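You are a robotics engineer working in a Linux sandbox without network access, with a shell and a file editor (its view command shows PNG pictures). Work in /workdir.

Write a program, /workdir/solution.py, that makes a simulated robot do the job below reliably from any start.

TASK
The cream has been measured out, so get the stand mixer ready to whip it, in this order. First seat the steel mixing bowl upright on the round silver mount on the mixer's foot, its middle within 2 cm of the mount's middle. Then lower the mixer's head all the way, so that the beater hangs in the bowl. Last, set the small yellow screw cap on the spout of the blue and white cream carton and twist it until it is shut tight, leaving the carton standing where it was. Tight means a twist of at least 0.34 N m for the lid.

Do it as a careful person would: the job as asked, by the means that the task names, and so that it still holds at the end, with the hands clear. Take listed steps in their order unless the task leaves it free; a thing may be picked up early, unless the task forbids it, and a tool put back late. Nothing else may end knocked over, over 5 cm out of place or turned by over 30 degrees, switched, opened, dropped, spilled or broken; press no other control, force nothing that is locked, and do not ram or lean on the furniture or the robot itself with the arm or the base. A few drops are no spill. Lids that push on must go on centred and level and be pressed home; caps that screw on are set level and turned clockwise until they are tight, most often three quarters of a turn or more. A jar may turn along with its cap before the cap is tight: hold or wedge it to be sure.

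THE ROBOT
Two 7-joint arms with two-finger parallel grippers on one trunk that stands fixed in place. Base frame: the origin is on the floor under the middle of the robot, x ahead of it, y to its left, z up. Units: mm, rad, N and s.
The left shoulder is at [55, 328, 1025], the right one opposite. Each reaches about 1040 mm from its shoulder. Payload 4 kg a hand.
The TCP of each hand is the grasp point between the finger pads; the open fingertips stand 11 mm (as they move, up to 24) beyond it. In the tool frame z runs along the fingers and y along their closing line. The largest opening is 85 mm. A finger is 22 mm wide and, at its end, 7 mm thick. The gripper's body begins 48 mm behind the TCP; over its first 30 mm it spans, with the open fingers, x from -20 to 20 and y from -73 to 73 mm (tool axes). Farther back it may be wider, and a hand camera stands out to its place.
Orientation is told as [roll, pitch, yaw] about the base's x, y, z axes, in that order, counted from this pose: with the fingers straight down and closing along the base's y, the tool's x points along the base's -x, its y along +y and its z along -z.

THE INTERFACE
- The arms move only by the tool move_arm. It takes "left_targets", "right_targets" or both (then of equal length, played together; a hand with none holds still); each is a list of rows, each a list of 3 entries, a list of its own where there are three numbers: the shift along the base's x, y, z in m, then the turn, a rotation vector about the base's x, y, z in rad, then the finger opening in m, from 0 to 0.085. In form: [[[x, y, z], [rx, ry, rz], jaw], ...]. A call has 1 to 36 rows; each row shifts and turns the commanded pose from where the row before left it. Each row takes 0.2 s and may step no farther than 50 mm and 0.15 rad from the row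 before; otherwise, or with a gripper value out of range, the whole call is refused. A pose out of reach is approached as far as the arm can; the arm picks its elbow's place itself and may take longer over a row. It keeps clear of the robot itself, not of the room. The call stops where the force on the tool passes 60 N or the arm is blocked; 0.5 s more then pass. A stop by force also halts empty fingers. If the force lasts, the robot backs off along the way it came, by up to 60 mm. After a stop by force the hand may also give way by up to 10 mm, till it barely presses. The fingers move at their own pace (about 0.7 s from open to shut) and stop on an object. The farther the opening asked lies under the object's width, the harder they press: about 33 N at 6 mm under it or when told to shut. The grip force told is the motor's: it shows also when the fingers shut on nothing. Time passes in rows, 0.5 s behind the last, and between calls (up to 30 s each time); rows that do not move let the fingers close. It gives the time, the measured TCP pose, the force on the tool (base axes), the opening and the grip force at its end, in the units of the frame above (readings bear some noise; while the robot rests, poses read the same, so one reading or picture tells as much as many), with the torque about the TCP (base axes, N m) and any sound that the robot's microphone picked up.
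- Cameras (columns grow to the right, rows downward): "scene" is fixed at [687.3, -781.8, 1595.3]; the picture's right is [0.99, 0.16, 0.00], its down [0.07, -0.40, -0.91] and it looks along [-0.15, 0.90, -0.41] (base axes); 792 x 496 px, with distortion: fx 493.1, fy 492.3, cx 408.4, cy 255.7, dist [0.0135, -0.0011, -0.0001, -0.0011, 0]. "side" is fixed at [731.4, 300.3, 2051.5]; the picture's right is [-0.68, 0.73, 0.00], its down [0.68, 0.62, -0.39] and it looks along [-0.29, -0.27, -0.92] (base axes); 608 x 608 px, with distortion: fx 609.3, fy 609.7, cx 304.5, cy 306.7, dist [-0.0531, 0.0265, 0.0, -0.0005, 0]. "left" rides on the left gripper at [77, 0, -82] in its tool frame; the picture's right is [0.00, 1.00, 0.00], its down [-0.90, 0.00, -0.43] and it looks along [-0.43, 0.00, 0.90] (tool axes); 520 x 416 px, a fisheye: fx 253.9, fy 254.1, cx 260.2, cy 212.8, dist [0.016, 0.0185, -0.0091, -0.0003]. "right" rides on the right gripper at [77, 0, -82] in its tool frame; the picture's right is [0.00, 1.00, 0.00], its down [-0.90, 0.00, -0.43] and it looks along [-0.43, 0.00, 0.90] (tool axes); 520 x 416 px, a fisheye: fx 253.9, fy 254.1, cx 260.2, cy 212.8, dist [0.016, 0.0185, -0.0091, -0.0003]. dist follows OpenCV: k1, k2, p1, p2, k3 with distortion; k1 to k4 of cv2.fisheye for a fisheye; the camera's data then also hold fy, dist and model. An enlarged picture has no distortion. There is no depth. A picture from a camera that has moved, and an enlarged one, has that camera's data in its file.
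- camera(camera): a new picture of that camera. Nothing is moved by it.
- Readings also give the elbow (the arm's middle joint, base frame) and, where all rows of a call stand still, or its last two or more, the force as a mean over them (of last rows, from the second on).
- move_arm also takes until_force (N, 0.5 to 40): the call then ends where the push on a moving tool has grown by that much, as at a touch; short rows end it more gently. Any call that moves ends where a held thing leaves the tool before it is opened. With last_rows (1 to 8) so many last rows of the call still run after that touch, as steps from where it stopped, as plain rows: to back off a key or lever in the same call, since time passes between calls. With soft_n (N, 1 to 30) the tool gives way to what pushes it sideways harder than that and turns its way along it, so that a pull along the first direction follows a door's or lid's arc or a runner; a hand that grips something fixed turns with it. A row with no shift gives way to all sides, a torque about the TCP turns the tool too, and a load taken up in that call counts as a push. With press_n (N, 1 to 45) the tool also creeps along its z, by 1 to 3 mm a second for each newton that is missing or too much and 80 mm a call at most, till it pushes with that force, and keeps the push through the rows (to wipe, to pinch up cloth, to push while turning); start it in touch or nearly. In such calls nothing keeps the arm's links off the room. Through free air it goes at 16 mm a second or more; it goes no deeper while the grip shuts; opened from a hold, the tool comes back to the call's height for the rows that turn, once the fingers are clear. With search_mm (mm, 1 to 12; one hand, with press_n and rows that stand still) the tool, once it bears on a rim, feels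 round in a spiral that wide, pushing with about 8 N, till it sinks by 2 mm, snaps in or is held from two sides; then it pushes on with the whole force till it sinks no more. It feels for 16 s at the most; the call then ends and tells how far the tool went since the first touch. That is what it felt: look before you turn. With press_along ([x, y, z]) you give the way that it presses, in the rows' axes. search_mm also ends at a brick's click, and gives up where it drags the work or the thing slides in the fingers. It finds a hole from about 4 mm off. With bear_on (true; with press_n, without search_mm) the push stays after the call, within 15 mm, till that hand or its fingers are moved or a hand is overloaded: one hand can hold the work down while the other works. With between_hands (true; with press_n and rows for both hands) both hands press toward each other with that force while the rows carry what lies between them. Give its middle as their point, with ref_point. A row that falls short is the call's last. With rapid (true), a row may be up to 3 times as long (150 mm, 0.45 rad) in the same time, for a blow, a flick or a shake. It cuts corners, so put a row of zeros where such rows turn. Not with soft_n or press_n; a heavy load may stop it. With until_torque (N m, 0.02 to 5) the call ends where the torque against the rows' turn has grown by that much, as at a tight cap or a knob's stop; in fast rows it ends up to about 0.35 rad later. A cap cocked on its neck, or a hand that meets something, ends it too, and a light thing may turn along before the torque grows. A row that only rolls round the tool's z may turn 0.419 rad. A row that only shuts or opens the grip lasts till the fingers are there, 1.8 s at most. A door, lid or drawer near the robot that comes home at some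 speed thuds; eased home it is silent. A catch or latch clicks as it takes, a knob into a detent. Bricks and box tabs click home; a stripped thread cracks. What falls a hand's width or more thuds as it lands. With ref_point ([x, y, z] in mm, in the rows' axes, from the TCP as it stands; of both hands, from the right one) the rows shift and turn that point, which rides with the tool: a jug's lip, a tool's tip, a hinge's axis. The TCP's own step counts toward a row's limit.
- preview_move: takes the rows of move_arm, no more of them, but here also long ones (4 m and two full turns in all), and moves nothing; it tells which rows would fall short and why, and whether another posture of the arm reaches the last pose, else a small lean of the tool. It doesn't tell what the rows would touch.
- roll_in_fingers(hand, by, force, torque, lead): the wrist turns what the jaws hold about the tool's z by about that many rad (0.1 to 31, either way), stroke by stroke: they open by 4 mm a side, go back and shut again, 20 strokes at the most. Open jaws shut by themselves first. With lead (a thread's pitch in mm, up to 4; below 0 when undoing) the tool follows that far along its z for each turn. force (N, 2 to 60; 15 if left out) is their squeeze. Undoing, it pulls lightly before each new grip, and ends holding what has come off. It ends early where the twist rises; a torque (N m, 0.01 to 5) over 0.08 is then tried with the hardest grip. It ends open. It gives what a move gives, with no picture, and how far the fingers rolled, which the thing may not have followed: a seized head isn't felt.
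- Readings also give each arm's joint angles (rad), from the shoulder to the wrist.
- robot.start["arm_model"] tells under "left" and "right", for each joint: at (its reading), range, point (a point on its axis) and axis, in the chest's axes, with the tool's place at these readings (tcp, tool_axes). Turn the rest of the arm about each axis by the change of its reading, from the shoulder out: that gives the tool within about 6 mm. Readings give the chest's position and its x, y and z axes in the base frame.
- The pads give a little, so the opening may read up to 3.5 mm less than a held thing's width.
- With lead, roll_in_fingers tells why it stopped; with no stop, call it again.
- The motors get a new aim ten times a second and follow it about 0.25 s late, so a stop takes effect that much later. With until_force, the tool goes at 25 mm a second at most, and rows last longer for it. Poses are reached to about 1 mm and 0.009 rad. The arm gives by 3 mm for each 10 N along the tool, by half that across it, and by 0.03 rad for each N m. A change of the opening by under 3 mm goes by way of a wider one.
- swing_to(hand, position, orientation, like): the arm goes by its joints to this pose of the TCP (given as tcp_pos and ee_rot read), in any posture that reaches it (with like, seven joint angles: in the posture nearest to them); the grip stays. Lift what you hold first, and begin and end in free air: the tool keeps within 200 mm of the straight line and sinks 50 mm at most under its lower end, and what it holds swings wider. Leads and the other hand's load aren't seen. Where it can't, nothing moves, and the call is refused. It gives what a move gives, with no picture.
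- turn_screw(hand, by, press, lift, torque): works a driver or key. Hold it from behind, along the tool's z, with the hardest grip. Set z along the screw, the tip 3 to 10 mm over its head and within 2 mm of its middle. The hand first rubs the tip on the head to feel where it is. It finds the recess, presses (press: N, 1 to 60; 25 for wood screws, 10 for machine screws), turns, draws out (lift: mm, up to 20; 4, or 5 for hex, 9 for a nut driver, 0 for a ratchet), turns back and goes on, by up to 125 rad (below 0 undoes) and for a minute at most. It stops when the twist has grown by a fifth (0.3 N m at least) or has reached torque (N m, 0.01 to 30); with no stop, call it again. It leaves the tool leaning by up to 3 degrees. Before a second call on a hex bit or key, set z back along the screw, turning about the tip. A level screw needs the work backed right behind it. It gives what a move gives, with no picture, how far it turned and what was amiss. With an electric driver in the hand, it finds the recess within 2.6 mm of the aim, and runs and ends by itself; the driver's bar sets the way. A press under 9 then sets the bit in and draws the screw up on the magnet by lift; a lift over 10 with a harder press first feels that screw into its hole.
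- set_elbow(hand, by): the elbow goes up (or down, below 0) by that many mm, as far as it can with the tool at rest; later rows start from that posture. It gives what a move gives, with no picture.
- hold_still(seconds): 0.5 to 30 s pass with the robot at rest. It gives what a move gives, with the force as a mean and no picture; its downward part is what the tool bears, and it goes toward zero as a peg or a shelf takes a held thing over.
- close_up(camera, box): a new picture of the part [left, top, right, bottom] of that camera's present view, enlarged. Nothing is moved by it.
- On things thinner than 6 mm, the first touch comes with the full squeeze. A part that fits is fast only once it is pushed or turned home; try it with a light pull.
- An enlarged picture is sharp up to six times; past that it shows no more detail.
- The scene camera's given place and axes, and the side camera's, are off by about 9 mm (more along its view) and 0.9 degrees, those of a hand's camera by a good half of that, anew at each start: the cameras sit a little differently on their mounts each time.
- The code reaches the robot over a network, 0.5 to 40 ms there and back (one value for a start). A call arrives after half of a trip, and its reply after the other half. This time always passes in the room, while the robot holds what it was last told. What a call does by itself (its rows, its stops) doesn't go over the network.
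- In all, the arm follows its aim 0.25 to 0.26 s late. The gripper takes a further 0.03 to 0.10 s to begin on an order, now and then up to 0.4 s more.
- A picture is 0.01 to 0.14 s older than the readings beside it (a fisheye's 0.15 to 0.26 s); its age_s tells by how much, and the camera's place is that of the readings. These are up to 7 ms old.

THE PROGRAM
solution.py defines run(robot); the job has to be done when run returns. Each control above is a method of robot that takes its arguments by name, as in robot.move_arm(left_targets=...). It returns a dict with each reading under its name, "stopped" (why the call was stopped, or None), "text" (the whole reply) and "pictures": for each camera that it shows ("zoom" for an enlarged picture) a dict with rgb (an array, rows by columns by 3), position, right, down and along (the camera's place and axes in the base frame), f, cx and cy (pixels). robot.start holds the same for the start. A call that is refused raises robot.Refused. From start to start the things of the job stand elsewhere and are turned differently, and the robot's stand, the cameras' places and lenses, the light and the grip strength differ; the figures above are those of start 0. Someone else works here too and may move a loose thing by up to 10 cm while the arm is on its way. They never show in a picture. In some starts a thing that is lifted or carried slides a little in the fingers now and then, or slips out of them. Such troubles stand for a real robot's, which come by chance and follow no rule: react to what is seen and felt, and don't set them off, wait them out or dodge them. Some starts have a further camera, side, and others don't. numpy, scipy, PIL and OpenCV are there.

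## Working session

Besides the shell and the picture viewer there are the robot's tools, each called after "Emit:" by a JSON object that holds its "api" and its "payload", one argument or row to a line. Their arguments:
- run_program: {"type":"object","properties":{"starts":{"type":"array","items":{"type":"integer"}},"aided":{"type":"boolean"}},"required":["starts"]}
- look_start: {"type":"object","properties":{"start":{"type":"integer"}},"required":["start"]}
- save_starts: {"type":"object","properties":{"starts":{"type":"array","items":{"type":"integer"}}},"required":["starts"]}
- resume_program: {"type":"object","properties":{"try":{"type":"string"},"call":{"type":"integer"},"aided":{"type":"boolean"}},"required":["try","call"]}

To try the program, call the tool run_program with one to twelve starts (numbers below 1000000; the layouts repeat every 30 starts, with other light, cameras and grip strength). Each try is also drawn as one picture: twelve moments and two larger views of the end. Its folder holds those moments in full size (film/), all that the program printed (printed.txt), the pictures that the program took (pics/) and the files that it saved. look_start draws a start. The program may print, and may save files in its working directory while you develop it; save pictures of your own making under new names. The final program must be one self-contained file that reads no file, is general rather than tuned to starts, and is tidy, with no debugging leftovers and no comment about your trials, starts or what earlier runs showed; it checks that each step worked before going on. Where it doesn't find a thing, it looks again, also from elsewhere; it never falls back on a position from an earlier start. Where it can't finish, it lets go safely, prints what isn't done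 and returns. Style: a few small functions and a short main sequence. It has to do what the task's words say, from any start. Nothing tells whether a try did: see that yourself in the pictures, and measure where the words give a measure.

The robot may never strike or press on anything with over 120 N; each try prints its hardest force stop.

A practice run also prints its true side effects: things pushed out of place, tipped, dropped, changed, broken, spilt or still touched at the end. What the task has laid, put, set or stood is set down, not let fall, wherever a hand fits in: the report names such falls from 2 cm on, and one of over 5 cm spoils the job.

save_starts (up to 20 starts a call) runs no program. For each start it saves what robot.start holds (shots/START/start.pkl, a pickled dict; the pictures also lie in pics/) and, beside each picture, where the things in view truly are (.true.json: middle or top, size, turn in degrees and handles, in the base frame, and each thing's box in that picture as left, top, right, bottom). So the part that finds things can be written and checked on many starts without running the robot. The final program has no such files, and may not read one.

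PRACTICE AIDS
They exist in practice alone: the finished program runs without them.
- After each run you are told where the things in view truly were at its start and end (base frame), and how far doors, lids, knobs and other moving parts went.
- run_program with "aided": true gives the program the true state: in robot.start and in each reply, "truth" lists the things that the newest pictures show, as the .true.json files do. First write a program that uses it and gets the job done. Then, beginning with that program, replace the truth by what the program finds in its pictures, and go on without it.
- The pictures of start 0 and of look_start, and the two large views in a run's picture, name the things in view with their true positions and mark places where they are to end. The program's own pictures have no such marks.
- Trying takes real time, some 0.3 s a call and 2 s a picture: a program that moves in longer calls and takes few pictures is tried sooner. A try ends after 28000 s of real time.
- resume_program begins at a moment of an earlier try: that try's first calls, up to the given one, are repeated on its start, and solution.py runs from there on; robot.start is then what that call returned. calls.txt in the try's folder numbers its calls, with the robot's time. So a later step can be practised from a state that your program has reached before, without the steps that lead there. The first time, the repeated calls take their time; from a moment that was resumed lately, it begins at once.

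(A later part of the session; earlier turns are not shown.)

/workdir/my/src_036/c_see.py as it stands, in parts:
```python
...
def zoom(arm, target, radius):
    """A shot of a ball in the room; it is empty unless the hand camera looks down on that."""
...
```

Emit:
{"api": "run_program", "payload": {
  "starts": [342,344,353,354,357,350,345,337,358,331,355,338]
}}

```text
start 342: the program ran to its end; ended at 473 s after 281 calls; force stops 0; side effects: none; picture: runs/041_start342/film.png
truly, at the start (base frame, mm): mixer bowl middle [615.0, -273.0, 985.0], turned 90.0 degrees; stand mixer middle [788.0, -30.0, 1022.0], turned -90.0 degrees; stand mixer head middle [884.0, -30.0, 1272.0], turned to 50.0 degrees (shut 0.0, open 50.0); double cream carton middle [683.0, 263.0, 976.0], turned -63.0 degrees; microwave door middle [706.0, -544.0, 1061.0], turned to 0.0 degrees (shut 0.0, open 100.0)
truly, at the end (base frame, mm): mixer bowl middle [712.0, -20.0, 1026.0], turned 129.0 degrees; stand mixer middle [788.0, -30.0, 1022.0], turned -90.0 degrees; stand mixer head middle [799.0, -30.0, 1196.0], turned to -0.0 degrees (shut 0.0, open 50.0); double cream carton middle [683.0, 264.0, 976.0], turned -61.0 degrees
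truly, parts that move: stand mixer head turns from 0 (shut) to 50 (open) degrees: 50 at the start, -0 to 50 on the way, -0 at the end; microwave door turns from 0 (shut) to 100 (open) degrees: 0 at the start, 0 to 0 on the way, 0 at the end; stand mixer beater turns from 0 (shut) to 180 (open) degrees: 0 at the start, 0 to 0 on the way, 0 at the end; microwave turntable turns from 0 (shut) to 90 (open) degrees: 0 at the start, 0 to 0 on the way, 0 at the end; microwave time dial turns from 0 (shut) to 330 (open) degrees: -0 at the start, -0 to -0 on the way, -0 at the end; microwave stop button slides from 0 (shut) to 2 (open) mm: -0 at the start, -0 to -0 on the way, -0 at the end; stand mixer speed dial turns from 0 (shut) to 120 (open) degrees: 0 at the start, 0 to 0 on the way, 0 at the end; microwave start button slides from 0 (shut) to 2 (open) mm: -0 at the start, -0 to -0 on the way, -0 at the end
The bowl is seated, 3 mm from its place on the mount.
The head is down.
The cap is tight: 0.47 N m after 261 degrees.

start 344: the program ran to its end; ended at 487 s after 280 calls; force stops 0; side effects: none; picture: runs/041_start344/film.png
truly, at the start (base frame, mm): mixer bowl middle [515.0, -323.0, 985.0], turned 90.0 degrees; stand mixer middle [688.0, -80.0, 1022.0], turned -90.0 degrees; stand mixer head middle [784.0, -80.0, 1272.0], turned to 50.0 degrees (shut 0.0, open 50.0); double cream carton middle [515.0, 96.0, 976.0], turned -158.0 degrees; microwave door middle [606.0, -594.0, 1061.0], turned to 0.0 degrees (shut 0.0, open 100.0); stand mixer beater middle [614.0, -80.0, 1234.0], turned to 0.0 degrees (shut 0.0, open 180.0)
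truly, at the end (base frame, mm): mixer bowl middle [604.0, -79.0, 1026.0], turned 172.0 degrees; stand mixer middle [688.0, -80.0, 1022.0], turned -90.0 degrees; stand mixer head middle [699.0, -80.0, 1196.0], turned to -0.0 degrees (shut 0.0, open 50.0); double cream carton middle [515.0, 97.0, 976.0], turned -156.0 degrees; microwave door middle [606.0, -594.0, 1061.0], turned to 0.0 degrees (shut 0.0, open 100.0)
truly, parts that move: stand mixer head turns from 0 (shut) to 50 (open) degrees: 50 at the start, -0 to 50 on the way, -0 at the end; microwave door turns from 0 (shut) to 100 (open) degrees: 0 at the start, 0 to 0 on the way, 0 at the end; stand mixer beater turns from 0 (shut) to 180 (open) degrees: 0 at the start, 0 to 0 on the way, 0 at the end; microwave time dial turns from 0 (shut) to 330 (open) degrees: -0 at the start, -0 to -0 on the way, -0 at the end; microwave turntable turns from 0 (shut) to 90 (open) degrees: 0 at the start, 0 to 0 on the way, 0 at the end; microwave stop button slides from 0 (shut) to 2 (open) mm: -0 at the start, -0 to -0 on the way, -0 at the end; tap spout turns from 0 (shut) to 60 (open) degrees: 0 at the start, 0 to 0 on the way, 0 at the end; tap lever turns from 0 (shut) to 40 (open) degrees: -0 at the start, -0 to -0 on the way, -0 at the end
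The bowl is seated, 2 mm from its place on the mount.
The head is down.
The cap is tight: 0.43 N m after 265 degrees.

start 353: the program ran to its end; ended at 475 s after 274 calls; force stops 0; side effects: none; picture: runs/041_start353/film.png
truly, at the start (base frame, mm): mixer bowl middle [600.0, -290.0, 985.0], turned 90.0 degrees; stand mixer middle [788.0, -30.0, 1022.0], turned -90.0 degrees; stand mixer head middle [884.0, -30.0, 1272.0], turned to 50.0 degrees (shut 0.0, open 50.0); double cream carton middle [707.0, 234.0, 976.0], turned 59.0 degrees; microwave door middle [706.0, -544.0, 1061.0], turned to 0.0 degrees (shut 0.0, open 100.0)
truly, at the end (base frame, mm): mixer bowl middle [711.0, -24.0, 1026.0], turned 131.0 degrees; stand mixer middle [788.0, -30.0, 1022.0], turned -90.0 degrees; stand mixer head middle [799.0, -30.0, 1196.0], turned to -0.0 degrees (shut 0.0, open 50.0); double cream carton middle [707.0, 234.0, 976.0], turned 60.0 degrees
truly, parts that move: stand mixer head turns from 0 (shut) to 50 (open) degrees: 50 at the start, -0 to 50 on the way, -0 at the end; microwave door turns from 0 (shut) to 100 (open) degrees: 0 at the start, 0 to 0 on the way, 0 at the end; stand mixer beater turns from 0 (shut) to 180 (open) degrees: 0 at the start, 0 to 0 on the way, 0 at the end; microwave turntable turns from 0 (shut) to 90 (open) degrees: 0 at the start, 0 to 0 on the way, 0 at the end; microwave time dial turns from 0 (shut) to 330 (open) degrees: -0 at the start, -0 to -0 on the way, -0 at the end; microwave start button slides from 0 (shut) to 2 (open) mm: -0 at the start, -0 to -0 on the way, -0 at the end; stand mixer speed dial turns from 0 (shut) to 120 (open) degrees: 0 at the start, 0 to 0 on the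 way, 0 at the end; tap spout turns from 0 (shut) to 60 (open) degrees: 0 at the start, 0 to 0 on the way, 0 at the end
The bowl is seated, 4 mm from its place on the mount.
The head is down.
The cap is tight: 0.49 N m after 265 degrees.

start 354: the program ran to its end; ended at 475 s after 298 calls; force stops 0; side effects: none; picture: runs/041_start354/film.png
truly, at the start (base frame, mm): mixer bowl middle [565.0, -323.0, 985.0], turned 90.0 degrees; stand mixer middle [738.0, -80.0, 1022.0], turned -90.0 degrees; stand mixer head middle [834.0, -80.0, 1272.0], turned to 50.0 degrees (shut 0.0, open 50.0); double cream carton middle [825.0, 208.0, 976.0], turned -7.0 degrees; microwave door middle [656.0, -594.0, 1061.0], turned to 0.0 degrees (shut 0.0, open 100.0); stand mixer beater middle [664.0, -80.0, 1234.0], turned to 0.0 degrees (shut 0.0, open 180.0)
truly, at the end (base frame, mm): mixer bowl middle [662.0, -70.0, 1026.0], turned 138.0 degrees; stand mixer middle [738.0, -80.0, 1022.0], turned -90.0 degrees; stand mixer head middle [749.0, -80.0, 1196.0], turned to -0.0 degrees (shut 0.0, open 50.0); double cream carton middle [825.0, 209.0, 976.0], turned -2.0 degrees
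truly, parts that move: stand mixer head turns from 0 (shut) to 50 (open) degrees: 50 at the start, -0 to 50 on the way, -0 at the end; microwave door turns from 0 (shut) to 100 (open) degrees: 0 at the start, 0 to 0 on the way, 0 at the end; stand mixer beater turns from 0 (shut) to 180 (open) degrees: 0 at the start, 0 to 0 on the way, 0 at the end; stand mixer speed dial turns from 0 (shut) to 120 (open) degrees: 0 at the start, 0 to 0 on the way, 0 at the end; microwave turntable turns from 0 (shut) to 90 (open) degrees: 0 at the start, 0 to 0 on the way, 0 at the end; microwave time dial turns from 0 (shut) to 330 (open) degrees: -0 at the start, -0 to -0 on the way, -0 at the end; microwave stop button slides from 0 (shut) to 2 (open) mm: -0 at the start, -0 to -0 on the way, -0 at the end; microwave start button slides from 0 (shut) to 2 (open) mm: -0 at the start, -0 to -0 on the way, -0 at the end
The bowl is seated, 4 mm from its place on the mount.
The head is down.
The cap is tight: 0.49 N m after 265 degrees.

start 357: the program ran to its end; ended at 468 s after 281 calls; force stops 0; side effects: none; picture: runs/041_start357/film.png
truly, at the start (base frame, mm): mixer bowl middle [515.0, -273.0, 985.0], turned 90.0 degrees; stand mixer middle [688.0, -30.0, 1022.0], turned -90.0 degrees; stand mixer head middle [784.0, -30.0, 1272.0], turned to 50.0 degrees (shut 0.0, open 50.0); double cream carton middle [518.0, 275.0, 976.0], turned -42.0 degrees; microwave door middle [606.0, -544.0, 1061.0], turned to 0.0 degrees (shut 0.0, open 100.0); stand mixer beater middle [614.0, -30.0, 1234.0], turned to 0.0 degrees (shut 0.0, open 180.0); lid middle [720.0, 190.0, 915.0], turned 90.0 degrees
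truly, at the end (base frame, mm): mixer bowl middle [611.0, -17.0, 1026.0], turned 129.0 degrees; stand mixer middle [688.0, -30.0, 1022.0], turned -90.0 degrees; stand mixer head middle [699.0, -30.0, 1196.0], turned to -0.0 degrees (shut 0.0, open 50.0); double cream carton middle [517.0, 275.0, 976.0], turned -37.0 degrees; microwave door middle [606.0, -544.0, 1061.0], turned to 0.0 degrees (shut 0.0, open 100.0); lid middle [517.0, 275.0, 1041.0], turned -146.0 degrees
truly, parts that move: stand mixer head turns from 0 (shut) to 50 (open) degrees: 50 at the start, -0 to 50 on the way, -0 at the end; microwave door turns from 0 (shut) to 100 (open) degrees: 0 at the start, 0 to 0 on the way, 0 at the end; stand mixer beater turns from 0 (shut) to 180 (open) degrees: 0 at the start, 0 to 0 on the way, 0 at the end; stand mixer speed dial turns from 0 (shut) to 120 (open) degrees: 0 at the start, 0 to 0 on the way, 0 at the end; microwave turntable turns from 0 (shut) to 90 (open) degrees: 0 at the start, 0 to 0 on the way, 0 at the end; microwave time dial turns from 0 (shut) to 330 (open) degrees: -0 at the start, -0 to -0 on the way, -0 at the end; microwave stop button slides from 0 (shut) to 2 (open) mm: -0 at the start, -0 to -0 on the way, -0 at the end; microwave start button slides from 0 (shut) to 2 (open) mm: -0 at the start, -0 to -0 on the way, -0 at the end
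The bowl is seated, 2 mm from its place on the mount.
The head is down.
The cap is tight: 0.49 N m after 265 degrees.

start 350: the program ran to its end; ended at 586 s after 335 calls; force stops 0; side effects: none; picture: runs/041_start350/film.png
truly, at the start (base frame, mm): mixer bowl middle [498.0, -294.0, 985.0], turned 90.0 degrees; stand mixer middle [688.0, -30.0, 1022.0], turned -90.0 degrees; stand mixer head middle [784.0, -30.0, 1272.0], turned to 50.0 degrees (shut 0.0, open 50.0); double cream carton middle [543.0, 242.0, 976.0], turned 177.0 degrees; microwave door middle [606.0, -544.0, 1061.0], turned to 0.0 degrees (shut 0.0, open 100.0); stand mixer beater middle [614.0, -30.0, 1234.0], turned to 0.0 degrees (shut 0.0, open 180.0); lid middle [720.0, 190.0, 915.0], turned 90.0 degrees
truly, at the end (base frame, mm): mixer bowl middle [611.0, -19.0, 1026.0], turned 130.0 degrees; stand mixer middle [688.0, -30.0, 1022.0], turned -90.0 degrees; stand mixer head middle [699.0, -30.0, 1196.0], turned to -0.0 degrees (shut 0.0, open 50.0); double cream carton middle [546.0, 242.0, 976.0], turned -180.0 degrees; microwave door middle [606.0, -544.0, 1061.0], turned to 0.0 degrees (shut 0.0, open 100.0)
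truly, parts that move: stand mixer head turns from 0 (shut) to 50 (open) degrees: 50 at the start, -0 to 50 on the way, -0 at the end; microwave door turns from 0 (shut) to 100 (open) degrees: 0 at the start, 0 to 0 on the way, 0 at the end; stand mixer beater turns from 0 (shut) to 180 (open) degrees: 0 at the start, 0 to 0 on the way, 0 at the end; stand mixer speed dial turns from 0 (shut) to 120 (open) degrees: 0 at the start, 0 to 0 on the way, 0 at the end; microwave turntable turns from 0 (shut) to 90 (open) degrees: 0 at the start, 0 to 0 on the way, 0 at the end; microwave time dial turns from 0 (shut) to 330 (open) degrees: -0 at the start, -0 to -0 on the way, -0 at the end; microwave stop button slides from 0 (shut) to 2 (open) mm: -0 at the start, -0 to -0 on the way, -0 at the end; microwave start button slides from 0 (shut) to 2 (open) mm: -0 at the start, -0 to -0 on the way, -0 at the end
The bowl is seated, 2 mm from its place on the mount.
The head is down.
Trouble: the fingers did not get down round the cap
The cap is tight: 0.50 N m after 265 degrees.

start 345: the program ran to its end; ended at 488 s after 290 calls; force stops 0; side effects: none; picture: runs/041_start345/film.png
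truly, at the start (base frame, mm): mixer bowl middle [515.0, -273.0, 985.0], turned 90.0 degrees; stand mixer middle [688.0, -30.0, 1022.0], turned -90.0 degrees; stand mixer head middle [784.0, -30.0, 1272.0], turned to 50.0 degrees (shut 0.0, open 50.0); double cream carton middle [450.0, 33.0, 976.0], turned -174.0 degrees; microwave door middle [606.0, -544.0, 1061.0], turned to 0.0 degrees (shut 0.0, open 100.0); stand mixer beater middle [614.0, -30.0, 1234.0], turned to 0.0 degrees (shut 0.0, open 180.0); lid middle [720.0, 190.0, 915.0], turned 90.0 degrees
truly, at the end (base frame, mm): mixer bowl middle [607.0, -23.0, 1026.0], turned 132.0 degrees; stand mixer middle [688.0, -30.0, 1022.0], turned -90.0 degrees; stand mixer head middle [699.0, -30.0, 1196.0], turned to -0.0 degrees (shut 0.0, open 50.0); double cream carton middle [450.0, 32.0, 976.0], turned -175.0 degrees; microwave door middle [606.0, -544.0, 1061.0], turned to 0.0 degrees (shut 0.0, open 100.0)
truly, parts that move: stand mixer head turns from 0 (shut) to 50 (open) degrees: 50 at the start, -0 to 50 on the way, -0 at the end; microwave door turns from 0 (shut) to 100 (open) degrees: 0 at the start, 0 to 0 on the way, 0 at the end; stand mixer beater turns from 0 (shut) to 180 (open) degrees: 0 at the start, 0 to 0 on the way, 0 at the end; stand mixer speed dial turns from 0 (shut) to 120 (open) degrees: 0 at the start, 0 to 0 on the way, 0 at the end; microwave turntable turns from 0 (shut) to 90 (open) degrees: 0 at the start, 0 to 0 on the way, 0 at the end; microwave time dial turns from 0 (shut) to 330 (open) degrees: -0 at the start, -0 to -0 on the way, -0 at the end; microwave stop button slides from 0 (shut) to 2 (open) mm: -0 at the start, -0 to -0 on the way, -0 at the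 end; microwave start button slides from 0 (shut) to 2 (open) mm: -0 at the start, -0 to -0 on the way, -0 at the end
The bowl is seated, 4 mm from its place on the mount.
The head is down.
The cap is tight: 0.50 N m after 265 degrees.

start 337: the program ran to its end; ended at 526 s after 320 calls; force stops 0; side effects: none; picture: runs/041_start337/film.png
truly, at the start (base frame, mm): mixer bowl middle [565.0, -323.0, 985.0], turned 90.0 degrees; stand mixer middle [738.0, -80.0, 1022.0], turned -90.0 degrees; stand mixer head middle [834.0, -80.0, 1272.0], turned to 50.0 degrees (shut 0.0, open 50.0); double cream carton middle [802.0, 227.0, 977.0], turned 144.0 degrees; microwave door middle [656.0, -594.0, 1061.0], turned to 0.0 degrees (shut 0.0, open 100.0); stand mixer beater middle [664.0, -80.0, 1234.0], turned to 0.0 degrees (shut 0.0, open 180.0)
truly, at the end (base frame, mm): mixer bowl middle [661.0, -66.0, 1026.0], turned 138.0 degrees; stand mixer middle [738.0, -80.0, 1022.0], turned -90.0 degrees; stand mixer head middle [749.0, -80.0, 1196.0], turned to -0.0 degrees (shut 0.0, open 50.0); double cream carton middle [800.0, 226.0, 976.0], turned 120.0 degrees
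truly, parts that move: stand mixer head turns from 0 (shut) to 50 (open) degrees: 50 at the start, -0 to 50 on the way, -0 at the end; microwave door turns from 0 (shut) to 100 (open) degrees: 0 at the start, 0 to 0 on the way, 0 at the end; stand mixer beater turns from 0 (shut) to 180 (open) degrees: 0 at the start, 0 to 0 on the way, 0 at the end; stand mixer speed dial turns from 0 (shut) to 120 (open) degrees: 0 at the start, 0 to 0 on the way, 0 at the end; microwave turntable turns from 0 (shut) to 90 (open) degrees: 0 at the start, 0 to 0 on the way, 0 at the end; microwave time dial turns from 0 (shut) to 330 (open) degrees: -0 at the start, -0 to -0 on the way, -0 at the end; microwave stop button slides from 0 (shut) to 2 (open) mm: -0 at the start, -0 to -0 on the way, -0 at the end; microwave start button slides from 0 (shut) to 2 (open) mm: -0 at the start, -0 to -0 on the way, -0 at the end
The bowl is seated, 6 mm from its place on the mount.
The head is down.
The cap is tight: 0.55 N m after 292 degrees.

start 358: the program ran to its end; ended at 474 s after 275 calls; force stops 0; side effects: none; picture: runs/041_start358/film.png
truly, at the start (base frame, mm): mixer bowl middle [465.0, -223.0, 985.0], turned 90.0 degrees; stand mixer middle [710.0, -33.0, 1022.0], turned 0.0 degrees; stand mixer head middle [710.0, 63.0, 1272.0], turned to 49.9 degrees (shut 0.0, open 50.0); double cream carton middle [463.0, 266.0, 976.0], turned -130.0 degrees; microwave door middle [556.0, -494.0, 1061.0], turned to 0.0 degrees (shut 0.0, open 100.0); lid middle [670.0, 240.0, 915.0], turned 90.0 degrees; stand mixer beater middle [710.0, -107.0, 1234.0], turned to 0.0 degrees (shut 0.0, open 180.0); microwave turntable middle [737.0, -502.0, 958.0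], turned to 0.0 degrees (shut 0.0, open 90.0); microwave time dial middle [531.0, -738.0, 1067.0], turned to -0.0 degrees (shut 0.0, open 330.0); microwave stop button middle [540.0, -716.0, 959.0], slid to -0.0 (shut 0.0, open 2.0)
truly, at the end (base frame, mm): mixer bowl middle [717.0, -100.0, 1026.0], turned 46.0 degrees; stand mixer middle [710.0, -33.0, 1022.0], turned 0.0 degrees; stand mixer head middle [710.0, -22.0, 1196.0], turned to -0.0 degrees (shut 0.0, open 50.0); double cream carton middle [464.0, 265.0, 976.0], turned -120.0 degrees; microwave door middle [556.0, -494.0, 1061.0], turned to 0.0 degrees (shut 0.0, open 100.0); lid middle [464.0, 265.0, 1041.0], turned -169.0 degrees; microwave time dial middle [531.0, -738.0, 1067.0], turned to -0.0 degrees (shut 0.0, open 330.0)
truly, parts that move: stand mixer head turns from 0 (shut) to 50 (open) degrees: 49.9 at the start, -0 to 49.9 on the way, -0 at the end; microwave door turns from 0 (shut) to 100 (open) degrees: 0 at the start, 0 to 0 on the way, 0 at the end; stand mixer beater turns from 0 (shut) to 180 (open) degrees: 0 at the start, 0 to 0 on the way, 0 at the end; microwave turntable turns from 0 (shut) to 90 (open) degrees: 0 at the start, 0 to 0 on the way, 0 at the end; microwave time dial turns from 0 (shut) to 330 (open) degrees: -0 at the start, -0 to -0 on the way, -0 at the end; microwave stop button slides from 0 (shut) to 2 (open) mm: -0 at the start, -0 to -0 on the way, -0 at the end; microwave start button slides from 0 (shut) to 2 (open) mm: -0 at the start, -0 to -0 on the way, -0 at the end; tap spout turns from 0 (shut) to 60 (open) degrees: 0 at the start, 0 to 0 on the way, 0 at the end
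The bowl is seated, 6 mm from its place on the mount.
The head is down.
The cap is tight: 0.50 N m after 265 degrees.

start 331: the program ran to its end; ended at 629 s after 348 calls; force stops 0; side effects: none; picture: runs/041_start331/film.png
truly, at the start (base frame, mm): mixer bowl middle [557.0, 171.0, 985.0], turned 135.0 degrees; stand mixer middle [508.0, 465.0, 1022.0], turned -45.0 degrees; stand mixer head middle [576.0, 534.0, 1272.0], turned to 50.0 degrees (shut 0.0, open 50.0); double cream carton middle [179.0, 573.0, 976.0], turned -53.0 degrees; stand mixer beater middle [456.0, 413.0, 1234.0], turned to 0.0 degrees (shut 0.0, open 180.0); lid middle [375.0, 643.0, 915.0], turned 135.0 degrees
truly, at the end (base frame, mm): mixer bowl middle [442.0, 421.0, 1026.0], turned -180.0 degrees; stand mixer middle [508.0, 465.0, 1022.0], turned -45.0 degrees; stand mixer head middle [515.0, 473.0, 1196.0], turned to -0.0 degrees (shut 0.0, open 50.0); double cream carton middle [180.0, 574.0, 977.0], turned -71.0 degrees; lid middle [181.0, 573.0, 1041.0], turned -141.0 degrees; stand mixer beater middle [458.0, 416.0, 1041.0], turned to 0.0 degrees (shut 0.0, open 180.0)
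truly, parts that move: stand mixer head turns from 0 (shut) to 50 (open) degrees: 50 at the start, -0 to 50 on the way, -0 at the end; stand mixer beater turns from 0 (shut) to 180 (open) degrees: 0 at the start, 0 to 0 on the way, 0 at the end; microwave door turns from 0 (shut) to 100 (open) degrees: 0 at the start, 0 to 0 on the way, 0 at the end; microwave turntable turns from 0 (shut) to 90 (open) degrees: 0 at the start, 0 to 0 on the way, 0 at the end; microwave time dial turns from 0 (shut) to 330 (open) degrees: -0 at the start, -0 to -0 on the way, -0 at the end; microwave stop button slides from 0 (shut) to 2 (open) mm: -0 at the start, -0 to -0 on the way, -0 at the end; stand mixer speed dial turns from 0 (shut) to 120 (open) degrees: 0 at the start, 0 to 0 on the way, 0 at the end; tap lever turns from 0 (shut) to 40 (open) degrees: -0 at the start, -0 to -0 on the way, -0 at the end
The bowl is seated, 6 mm from its place on the mount.
The head is down.
The cap is tight: 0.49 N m after 278 degrees.

start 355: the program ran to its end; ended at 465 s after 283 calls; force stops 0; side effects: none; picture: runs/041_start355/film.png
truly, at the start (base frame, mm): mixer bowl middle [515.0, -273.0, 985.0], turned 90.0 degrees; stand mixer middle [688.0, -30.0, 1022.0], turned -90.0 degrees; stand mixer head middle [784.0, -30.0, 1272.0], turned to 50.0 degrees (shut 0.0, open 50.0); double cream carton middle [713.0, 249.0, 976.0], turned 170.0 degrees; microwave door middle [606.0, -544.0, 1061.0], turned to 0.0 degrees (shut 0.0, open 100.0); stand mixer beater middle [614.0, -30.0, 1234.0], turned to 0.0 degrees (shut 0.0, open 180.0); lid middle [720.0, 190.0, 915.0], turned 90.0 degrees
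truly, at the end (base frame, mm): mixer bowl middle [608.0, -24.0, 1026.0], turned 132.0 degrees; stand mixer middle [688.0, -30.0, 1022.0], turned -90.0 degrees; stand mixer head middle [699.0, -30.0, 1196.0], turned to -0.0 degrees (shut 0.0, open 50.0); double cream carton middle [711.0, 250.0, 976.0], turned -180.0 degrees; microwave door middle [606.0, -544.0, 1061.0], turned to 0.0 degrees (shut 0.0, open 100.0)
truly, parts that move: stand mixer head turns from 0 (shut) to 50 (open) degrees: 50 at the start, -0 to 50 on the way, -0 at the end; microwave door turns from 0 (shut) to 100 (open) degrees: 0 at the start, 0 to 0 on the way, 0 at the end; stand mixer beater turns from 0 (shut) to 180 (open) degrees: 0 at the start, 0 to 0 on the way, 0 at the end; stand mixer speed dial turns from 0 (shut) to 120 (open) degrees: 0 at the start, 0 to 0 on the way, 0 at the end; microwave turntable turns from 0 (shut) to 90 (open) degrees: 0 at the start, 0 to 0 on the way, 0 at the end; microwave time dial turns from 0 (shut) to 330 (open) degrees: -0 at the start, -0 to -0 on the way, -0 at the end; microwave stop button slides from 0 (shut) to 2 (open) mm: -0 at the start, -0 to -0 on the way, -0 at the end; microwave start button slides from 0 (shut) to 2 (open) mm: -0 at the start, -0 to -0 on the way, -0 at the end
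The bowl is seated, 4 mm from its place on the mount.
The head is down.
The cap is tight: 0.45 N m after 265 degrees.

start 338: the program ran to its end; ended at 540 s after 324 calls; force stops 0; side effects: none; picture: runs/041_start338/film.png
truly, at the start (base frame, mm): mixer bowl middle [549.0, -232.0, 985.0], turned 90.0 degrees; stand mixer middle [764.0, 70.0, 1022.0], turned -88.0 degrees; stand mixer head middle [860.0, 74.0, 1272.0], turned to 49.9 degrees (shut 0.0, open 50.0); double cream carton middle [679.0, 280.0, 976.0], turned -12.0 degrees; microwave door middle [656.0, -494.0, 1061.0], turned to 0.0 degrees (shut 0.0, open 100.0); stand mixer beater middle [690.0, 67.0, 1234.0], turned to 0.0 degrees (shut 0.0, open 180.0)
truly, at the end (base frame, mm): mixer bowl middle [683.0, 72.0, 1026.0], turned 149.0 degrees; stand mixer middle [764.0, 70.0, 1022.0], turned -88.0 degrees; stand mixer head middle [775.0, 71.0, 1196.0], turned to -0.0 degrees (shut 0.0, open 50.0); double cream carton middle [680.0, 280.0, 976.0], turned -7.0 degrees
truly, parts that move: stand mixer head turns from 0 (shut) to 50 (open) degrees: 49.9 at the start, -0 to 49.9 on the way, -0 at the end; microwave door turns from 0 (shut) to 100 (open) degrees: 0 at the start, 0 to 0 on the way, 0 at the end; stand mixer beater turns from 0 (shut) to 180 (open) degrees: 0 at the start, 0 to 0 on the way, 0 at the end; microwave time dial turns from 0 (shut) to 330 (open) degrees: -0 at the start, -0 to -0 on the way, -0 at the end; microwave stop button slides from 0 (shut) to 2 (open) mm: -0 at the start, -0 to -0 on the way, -0 at the end; microwave turntable turns from 0 (shut) to 90 (open) degrees: 0 at the start, 0 to 0 on the way, 0 at the end;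 microwave start button slides from 0 (shut) to 2 (open) mm: -0 at the start, -0 to -0 on the way, -0 at the end; stand mixer speed dial turns from 0 (shut) to 120 (open) degrees: 0 at the start, 0 to 0 on the way, 0 at the end
The bowl is seated, 3 mm from its place on the mount.
The head is down.
The cap is tight: 0.45 N m after 258 degrees.
```

```bash
cd /workdir && ls runs/041_start350 runs/041_start350/film | head -40; ls runs/041_start350/pics | tail -8; python - <<'EOF'
import numpy as np
R={342:(712,-20,129,788,-30,-90),344:(604,-79,172,688,-80,-90),353:(711,-24,131,788,-30,-90),354:(662,-70,138,738,-80,-90),357:(611,-17,129,688,-30,-90),350:(611,-19,130,688,-30,-90),345:(607,-23,132,688,-30,-90),337:(661,-66,138,738,-80,-90),358:(717,-100,46,710,-33,0),331:(442,421,180,508,465,-45),355:(608,-24,132,688,-30,-90),338:(683,72,149,764,70,-88)}
h=lambda d:np.array([np.cos(np.radians(d)),np.sin(np.radians(d))])
for s,r in R.items():
    m=np.array(r[3:5])+68*h(r[5]-90); c=np.array(r[:2]); print(s,'axis %.0f'%np.linalg.norm(c-18.5*h(r[2])-m),'reported middle %.0f'%np.linalg.norm(c-m))
EOF
```

```text
runs/041_start350:
calls.txt
film
film.png
pics
printed.txt
solution.py

runs/041_start350/film:
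00_0s.png
01_27s.png
02_76s.png
03_101s.png
04_128s.png
05_164s.png
06_197s.png
07_245s.png
08_305s.png
09_390s.png
10_482s.png
11_586s.png
209_zoom.json
209_zoom.png
213_zoom.json
213_zoom.png
216_zoom.json
216_zoom.png
220_zoom.json
220_zoom.png
342 axis 6 reported middle 13
344 axis 3 reported middle 16
353 axis 9 reported middle 11
354 axis 6 reported middle 13
357 axis 3 reported middle 16
350 axis 4 reported middle 14
345 axis 7 reported middle 15
337 axis 5 reported middle 17
358 axis 14 reported middle 7
331 axis 4 reported middle 18
355 axis 8 reported middle 13
338 axis 6 reported middle 14
```

```bash
cd /workdir && cat > dev/ends.py <<'EOF'
import sys,glob,cv2,numpy as np
T=[]
for d in sorted(glob.glob(f'/workdir/runs/{sys.argv[1]}_start*')):
    im=cv2.imread(sorted(glob.glob(d+'/film/*.png'))[-1]); im=cv2.resize(im,(640,400),interpolation=cv2.INTER_AREA)
    cv2.putText(im,d.split('start')[-1],(8,28),0,0.9,(0,0,255),2); T.append(im)
while len(T)%3: T.append(0*T[0])
cv2.imwrite(f'/workdir/my/ends_{sys.argv[1]}.png',np.vstack([np.hstack(T[i:i+3]) for i in range(0,len(T),3)]))
EOF
python dev/ends.py 041
```

```text
(no output)
```

View /workdir/my/ends_041.png

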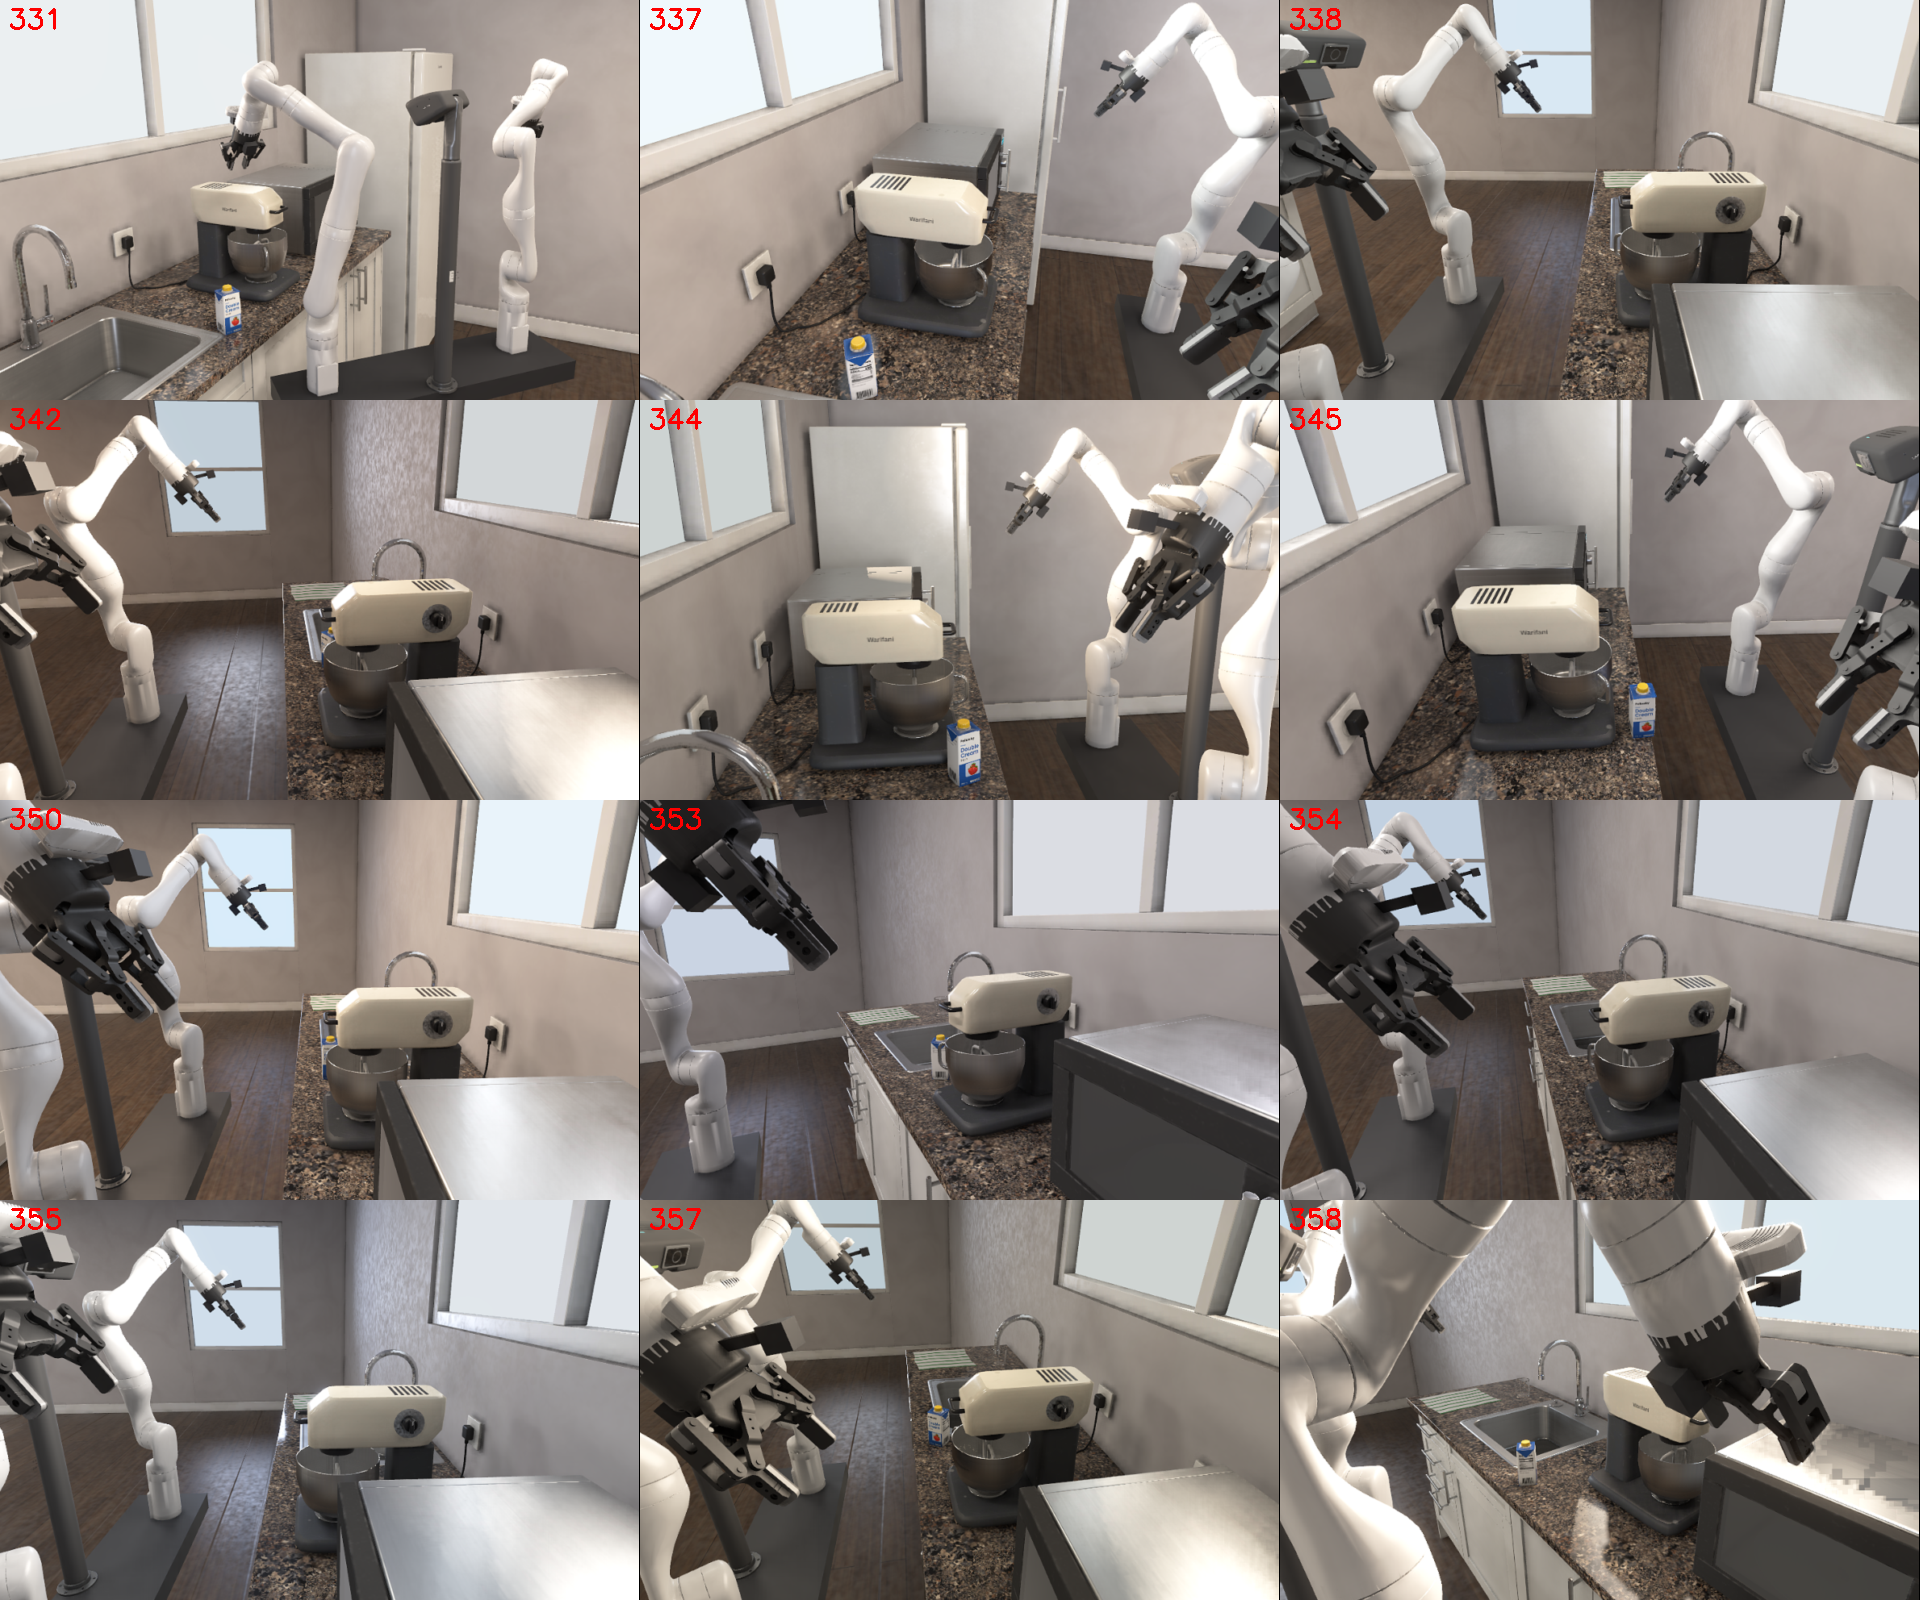

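```bash
cd /workdir && python - <<'EOF'
import cv2,numpy as np,glob
T=[cv2.imread(f'runs/041_start{s}/film.png')[600:,640:] for s in (338,354,355)]
T=[cv2.resize(t,(640,400)) for t in T]
P=sorted(glob.glob('runs/041_start350/pics/*zoom.png'))[-14:]
Q=[]
for p in P:
    im=cv2.resize(cv2.imread(p),(274,274)); cv2.putText(im,p.split('/')[-1][:3],(5,25),0,0.8,(0,0,255),2); Q.append(im)
rows=[cv2.resize(np.hstack(Q[i:i+7]),(1920,274)) for i in (0,7)]
cv2.imwrite('my/chk041.png',np.vstack([np.hstack(T),*rows]))
EOF
```

```text
(no output)
```

View /workdir/my/chk041.png

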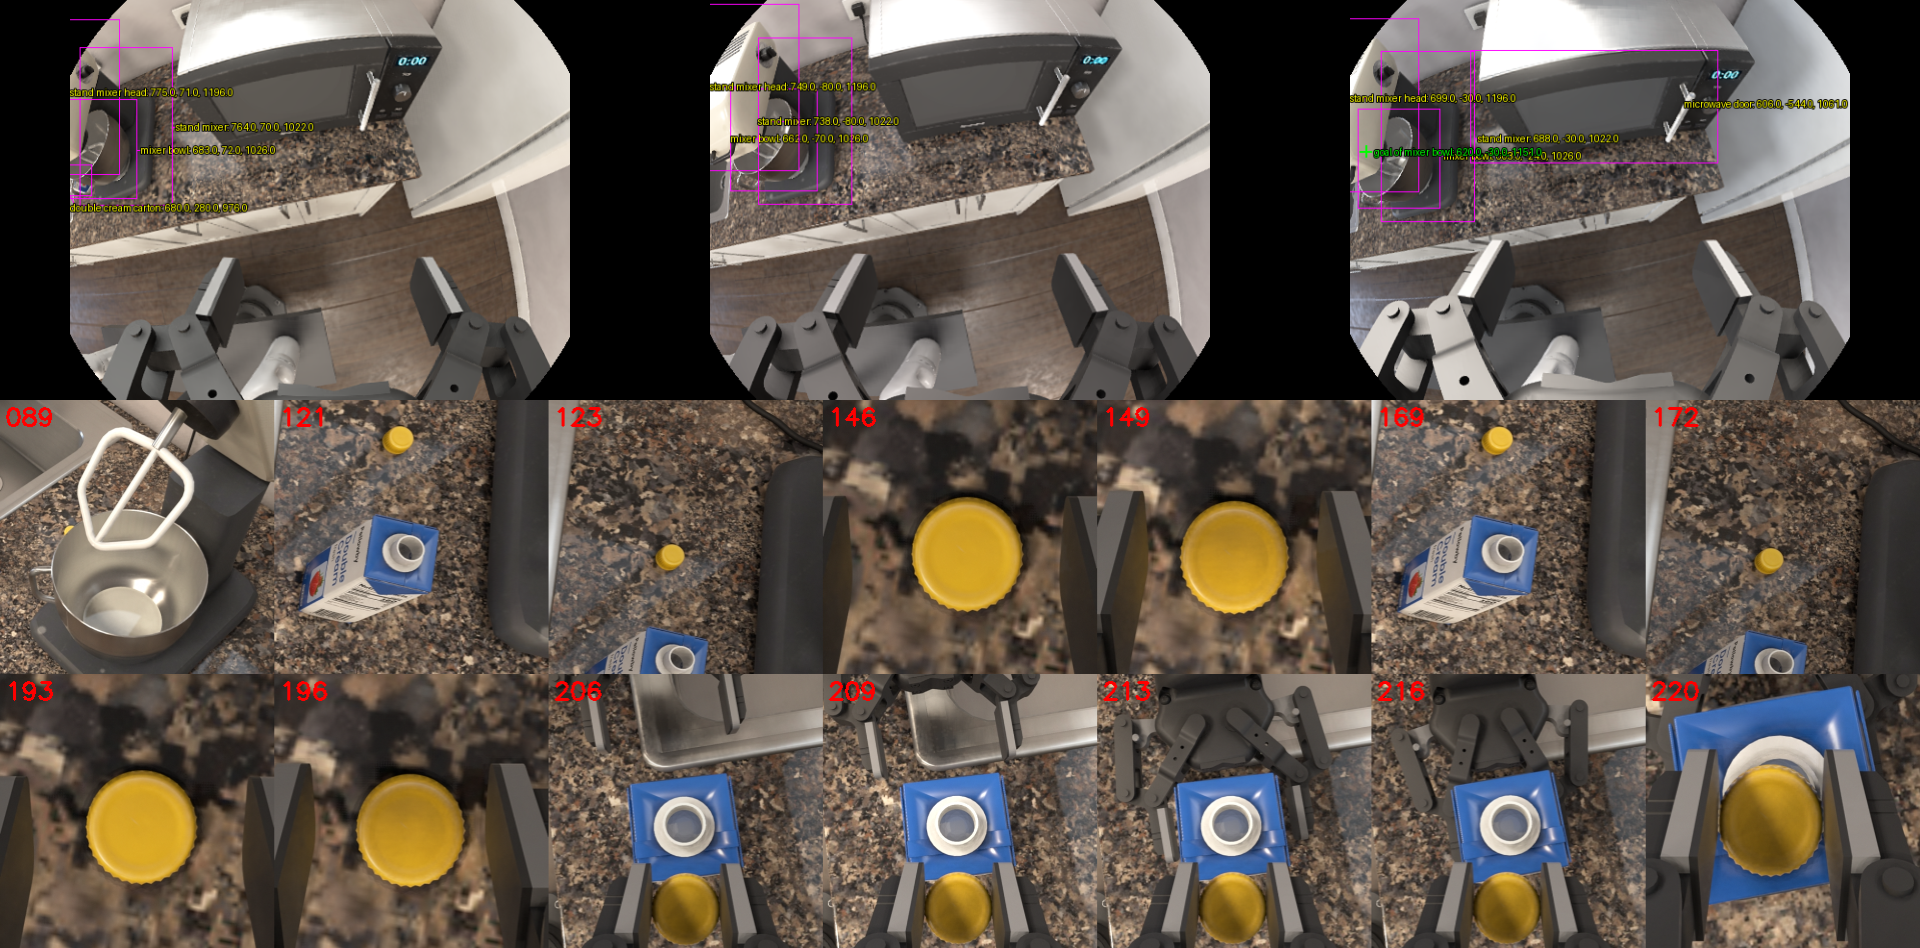

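```bash
cd /workdir && cmp solution.py my/final_041.py && sed -n 144,154p runs/041_start350/calls.txt && sed -n 194,201p runs/041_start350/calls.txt && cat > solution.py <<'EOF'
def run(robot):
    s = robot.start
    print(s["right_tcp_pos"], s["right_ee_rot"], s["right_wrist_force"], s["stopped"])
    r = robot.close_up(camera="left", box=[260, 60, 480, 280])
    print([(t["name"], t["centre"], t["tilt"]) for t in r.get("truth", []) if t["name"] in ("lid", "double cream carton")])
EOF
```

```text
144 292.7 s move_arm
145 294.9 s swing_to
146 297.0 s swing_to
147 298.9 s swing_to
148 300.8 s swing_to
149 302.8 s swing_to
150 304.8 s swing_to
151 307.0 s swing_to
152 309.2 s swing_to
153 312.5 s move_arm
154 313.6 s move_arm
194 396.2 s move_arm
195 397.2 s hold_still
196 398.3 s hold_still
197 399.3 s hold_still
198 400.3 s hold_still
199 401.6 s move_arm
200 402.7 s move_arm
201 403.9 s move_arm
```

Emit:
{"api": "resume_program", "payload": {
  "try": "041_start338",
  "call": 324,
  "aided": true
}}

```text
start 338: the program ran to its end; ended at 540 s after 1 calls; force stops 0; side effects: none; picture: runs/042_start338/film.png
truly, at the start (base frame, mm): mixer bowl middle [549.0, -232.0, 985.0], turned 90.0 degrees; stand mixer middle [764.0, 70.0, 1022.0], turned -88.0 degrees; stand mixer head middle [860.0, 74.0, 1272.0], turned to 49.9 degrees (shut 0.0, open 50.0); double cream carton middle [679.0, 280.0, 976.0], turned -12.0 degrees; microwave door middle [656.0, -494.0, 1061.0], turned to 0.0 degrees (shut 0.0, open 100.0); stand mixer beater middle [690.0, 67.0, 1234.0], turned to 0.0 degrees (shut 0.0, open 180.0)
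truly, at the end (base frame, mm): mixer bowl middle [683.0, 72.0, 1026.0], turned 149.0 degrees; stand mixer middle [764.0, 70.0, 1022.0], turned -88.0 degrees; stand mixer head middle [775.0, 71.0, 1196.0], turned to -0.0 degrees (shut 0.0, open 50.0); double cream carton middle [680.0, 280.0, 976.0], turned -7.0 degrees
truly, parts that move: stand mixer head turns from 0 (shut) to 50 (open) degrees: 49.9 at the start, -0 to 49.9 on the way, -0 at the end; microwave door turns from 0 (shut) to 100 (open) degrees: 0 at the start, 0 to 0 on the way, 0 at the end; stand mixer beater turns from 0 (shut) to 180 (open) degrees: 0 at the start, 0 to 0 on the way, 0 at the end; microwave time dial turns from 0 (shut) to 330 (open) degrees: -0 at the start, -0 to -0 on the way, -0 at the end; microwave stop button slides from 0 (shut) to 2 (open) mm: -0 at the start, -0 to -0 on the way, -0 at the end; microwave turntable turns from 0 (shut) to 90 (open) degrees: 0 at the start, 0 to 0 on the way, 0 at the end; microwave start button slides from 0 (shut) to 2 (open) mm: -0 at the start, -0 to -0 on the way, -0 at the end; stand mixer speed dial turns from 0 (shut) to 120 (open) degrees: 0 at the start, 0 to 0 on the way, 0 at the end
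[318.4, -497.5, 1378.4] [-0.002, 0.651, 2.941] [0.9, 0.4, -0.1] None
[('double cream carton', [680.0, 280.0, 976.0], 0)]
```

Emit:
{"api": "resume_program", "payload": {
  "try": "041_start354",
  "call": 298,
  "aided": true
}}

```text
refused: call: 1 to 297 in that try
```

Emit:
{"api": "resume_program", "payload": {
  "try": "041_start355",
  "call": 283,
  "aided": true
}}

```text
start 355: the program ran to its end; ended at 465 s after 1 calls; force stops 0; side effects: none; picture: runs/043_start355/film.png
truly, at the start (base frame, mm): mixer bowl middle [515.0, -273.0, 985.0], turned 90.0 degrees; stand mixer middle [688.0, -30.0, 1022.0], turned -90.0 degrees; stand mixer head middle [784.0, -30.0, 1272.0], turned to 50.0 degrees (shut 0.0, open 50.0); double cream carton middle [713.0, 249.0, 976.0], turned 170.0 degrees; microwave door middle [606.0, -544.0, 1061.0], turned to 0.0 degrees (shut 0.0, open 100.0); stand mixer beater middle [614.0, -30.0, 1234.0], turned to 0.0 degrees (shut 0.0, open 180.0); lid middle [720.0, 190.0, 915.0], turned 90.0 degrees
truly, at the end (base frame, mm): mixer bowl middle [608.0, -24.0, 1026.0], turned 132.0 degrees; stand mixer middle [688.0, -30.0, 1022.0], turned -90.0 degrees; stand mixer head middle [699.0, -30.0, 1196.0], turned to -0.0 degrees (shut 0.0, open 50.0); double cream carton middle [711.0, 250.0, 976.0], turned -180.0 degrees; microwave door middle [606.0, -544.0, 1061.0], turned to 0.0 degrees (shut 0.0, open 100.0)
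truly, parts that move: stand mixer head turns from 0 (shut) to 50 (open) degrees: 50 at the start, -0 to 50 on the way, -0 at the end; microwave door turns from 0 (shut) to 100 (open) degrees: 0 at the start, 0 to 0 on the way, 0 at the end; stand mixer beater turns from 0 (shut) to 180 (open) degrees: 0 at the start, 0 to 0 on the way, 0 at the end; stand mixer speed dial turns from 0 (shut) to 120 (open) degrees: 0 at the start, 0 to 0 on the way, 0 at the end; microwave turntable turns from 0 (shut) to 90 (open) degrees: 0 at the start, 0 to 0 on the way, 0 at the end; microwave time dial turns from 0 (shut) to 330 (open) degrees: -0 at the start, -0 to -0 on the way, -0 at the end; microwave stop button slides from 0 (shut) to 2 (open) mm: -0 at the start, -0 to -0 on the way, -0 at the end; microwave start button slides from 0 (shut) to 2 (open) mm: -0 at the start, -0 to -0 on the way, -0 at the end
[317.9, -497.4, 1378.5] [-0.001, 0.649, 2.939] [0.1, -0.6, 1.0] None
[('double cream carton', [711.0, 250.0, 976.0], 0)]
```

Emit:
{"api": "resume_program", "payload": {
  "try": "041_start350",
  "call": 151,
  "aided": true
}}

```text
start 350: the program ran to its end; ended at 307 s after 1 calls; force stops 0; side effects: none; picture: runs/044_start350/film.png
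truly, at the start (base frame, mm): mixer bowl middle [498.0, -294.0, 985.0], turned 90.0 degrees; stand mixer middle [688.0, -30.0, 1022.0], turned -90.0 degrees; stand mixer head middle [784.0, -30.0, 1272.0], turned to 50.0 degrees (shut 0.0, open 50.0); double cream carton middle [543.0, 242.0, 976.0], turned 177.0 degrees; microwave door middle [606.0, -544.0, 1061.0], turned to 0.0 degrees (shut 0.0, open 100.0); stand mixer beater middle [614.0, -30.0, 1234.0], turned to 0.0 degrees (shut 0.0, open 180.0); lid middle [720.0, 190.0, 915.0], turned 90.0 degrees
truly, at the end (base frame, mm): mixer bowl middle [611.0, -19.0, 1026.0], turned 130.0 degrees; stand mixer middle [688.0, -30.0, 1022.0], turned -90.0 degrees; stand mixer head middle [699.0, -30.0, 1196.0], turned to -0.0 degrees (shut 0.0, open 50.0); double cream carton middle [543.0, 242.0, 976.0], turned 177.0 degrees; tap spout middle [900.0, 579.0, 1182.0], turned to 0.0 degrees (shut 0.0, open 60.0); lid middle [720.0, 190.0, 915.0], turned 90.0 degrees; microwave door middle [606.0, -544.0, 1061.0], turned to 0.0 degrees (shut 0.0, open 100.0)
truly, parts that move: stand mixer head turns from 0 (shut) to 50 (open) degrees: 50 at the start, -0 to 50 on the way, -0 at the end; microwave door turns from 0 (shut) to 100 (open) degrees: 0 at the start, 0 to 0 on the way, 0 at the end; stand mixer beater turns from 0 (shut) to 180 (open) degrees: 0 at the start, 0 to 0 on the way, 0 at the end; stand mixer speed dial turns from 0 (shut) to 120 (open) degrees: 0 at the start, 0 to 0 on the way, 0 at the end; microwave turntable turns from 0 (shut) to 90 (open) degrees: 0 at the start, 0 to 0 on the way, 0 at the end; microwave time dial turns from 0 (shut) to 330 (open) degrees: -0 at the start, -0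 to -0 on the way, -0 at the end; microwave stop button slides from 0 (shut) to 2 (open) mm: -0 at the start, -0 to -0 on the way, -0 at the end; microwave start button slides from 0 (shut) to 2 (open) mm: -0 at the start, -0 to -0 on the way, -0 at the end
[318.4, -497.4, 1378.8] [-0.002, 0.651, 2.942] [-0.1, 0.0, -0.1] None
[('double cream carton', [543.0, 242.0, 976.0], 0), ('lid', [720.0, 190.0, 915.0], 0)]
```

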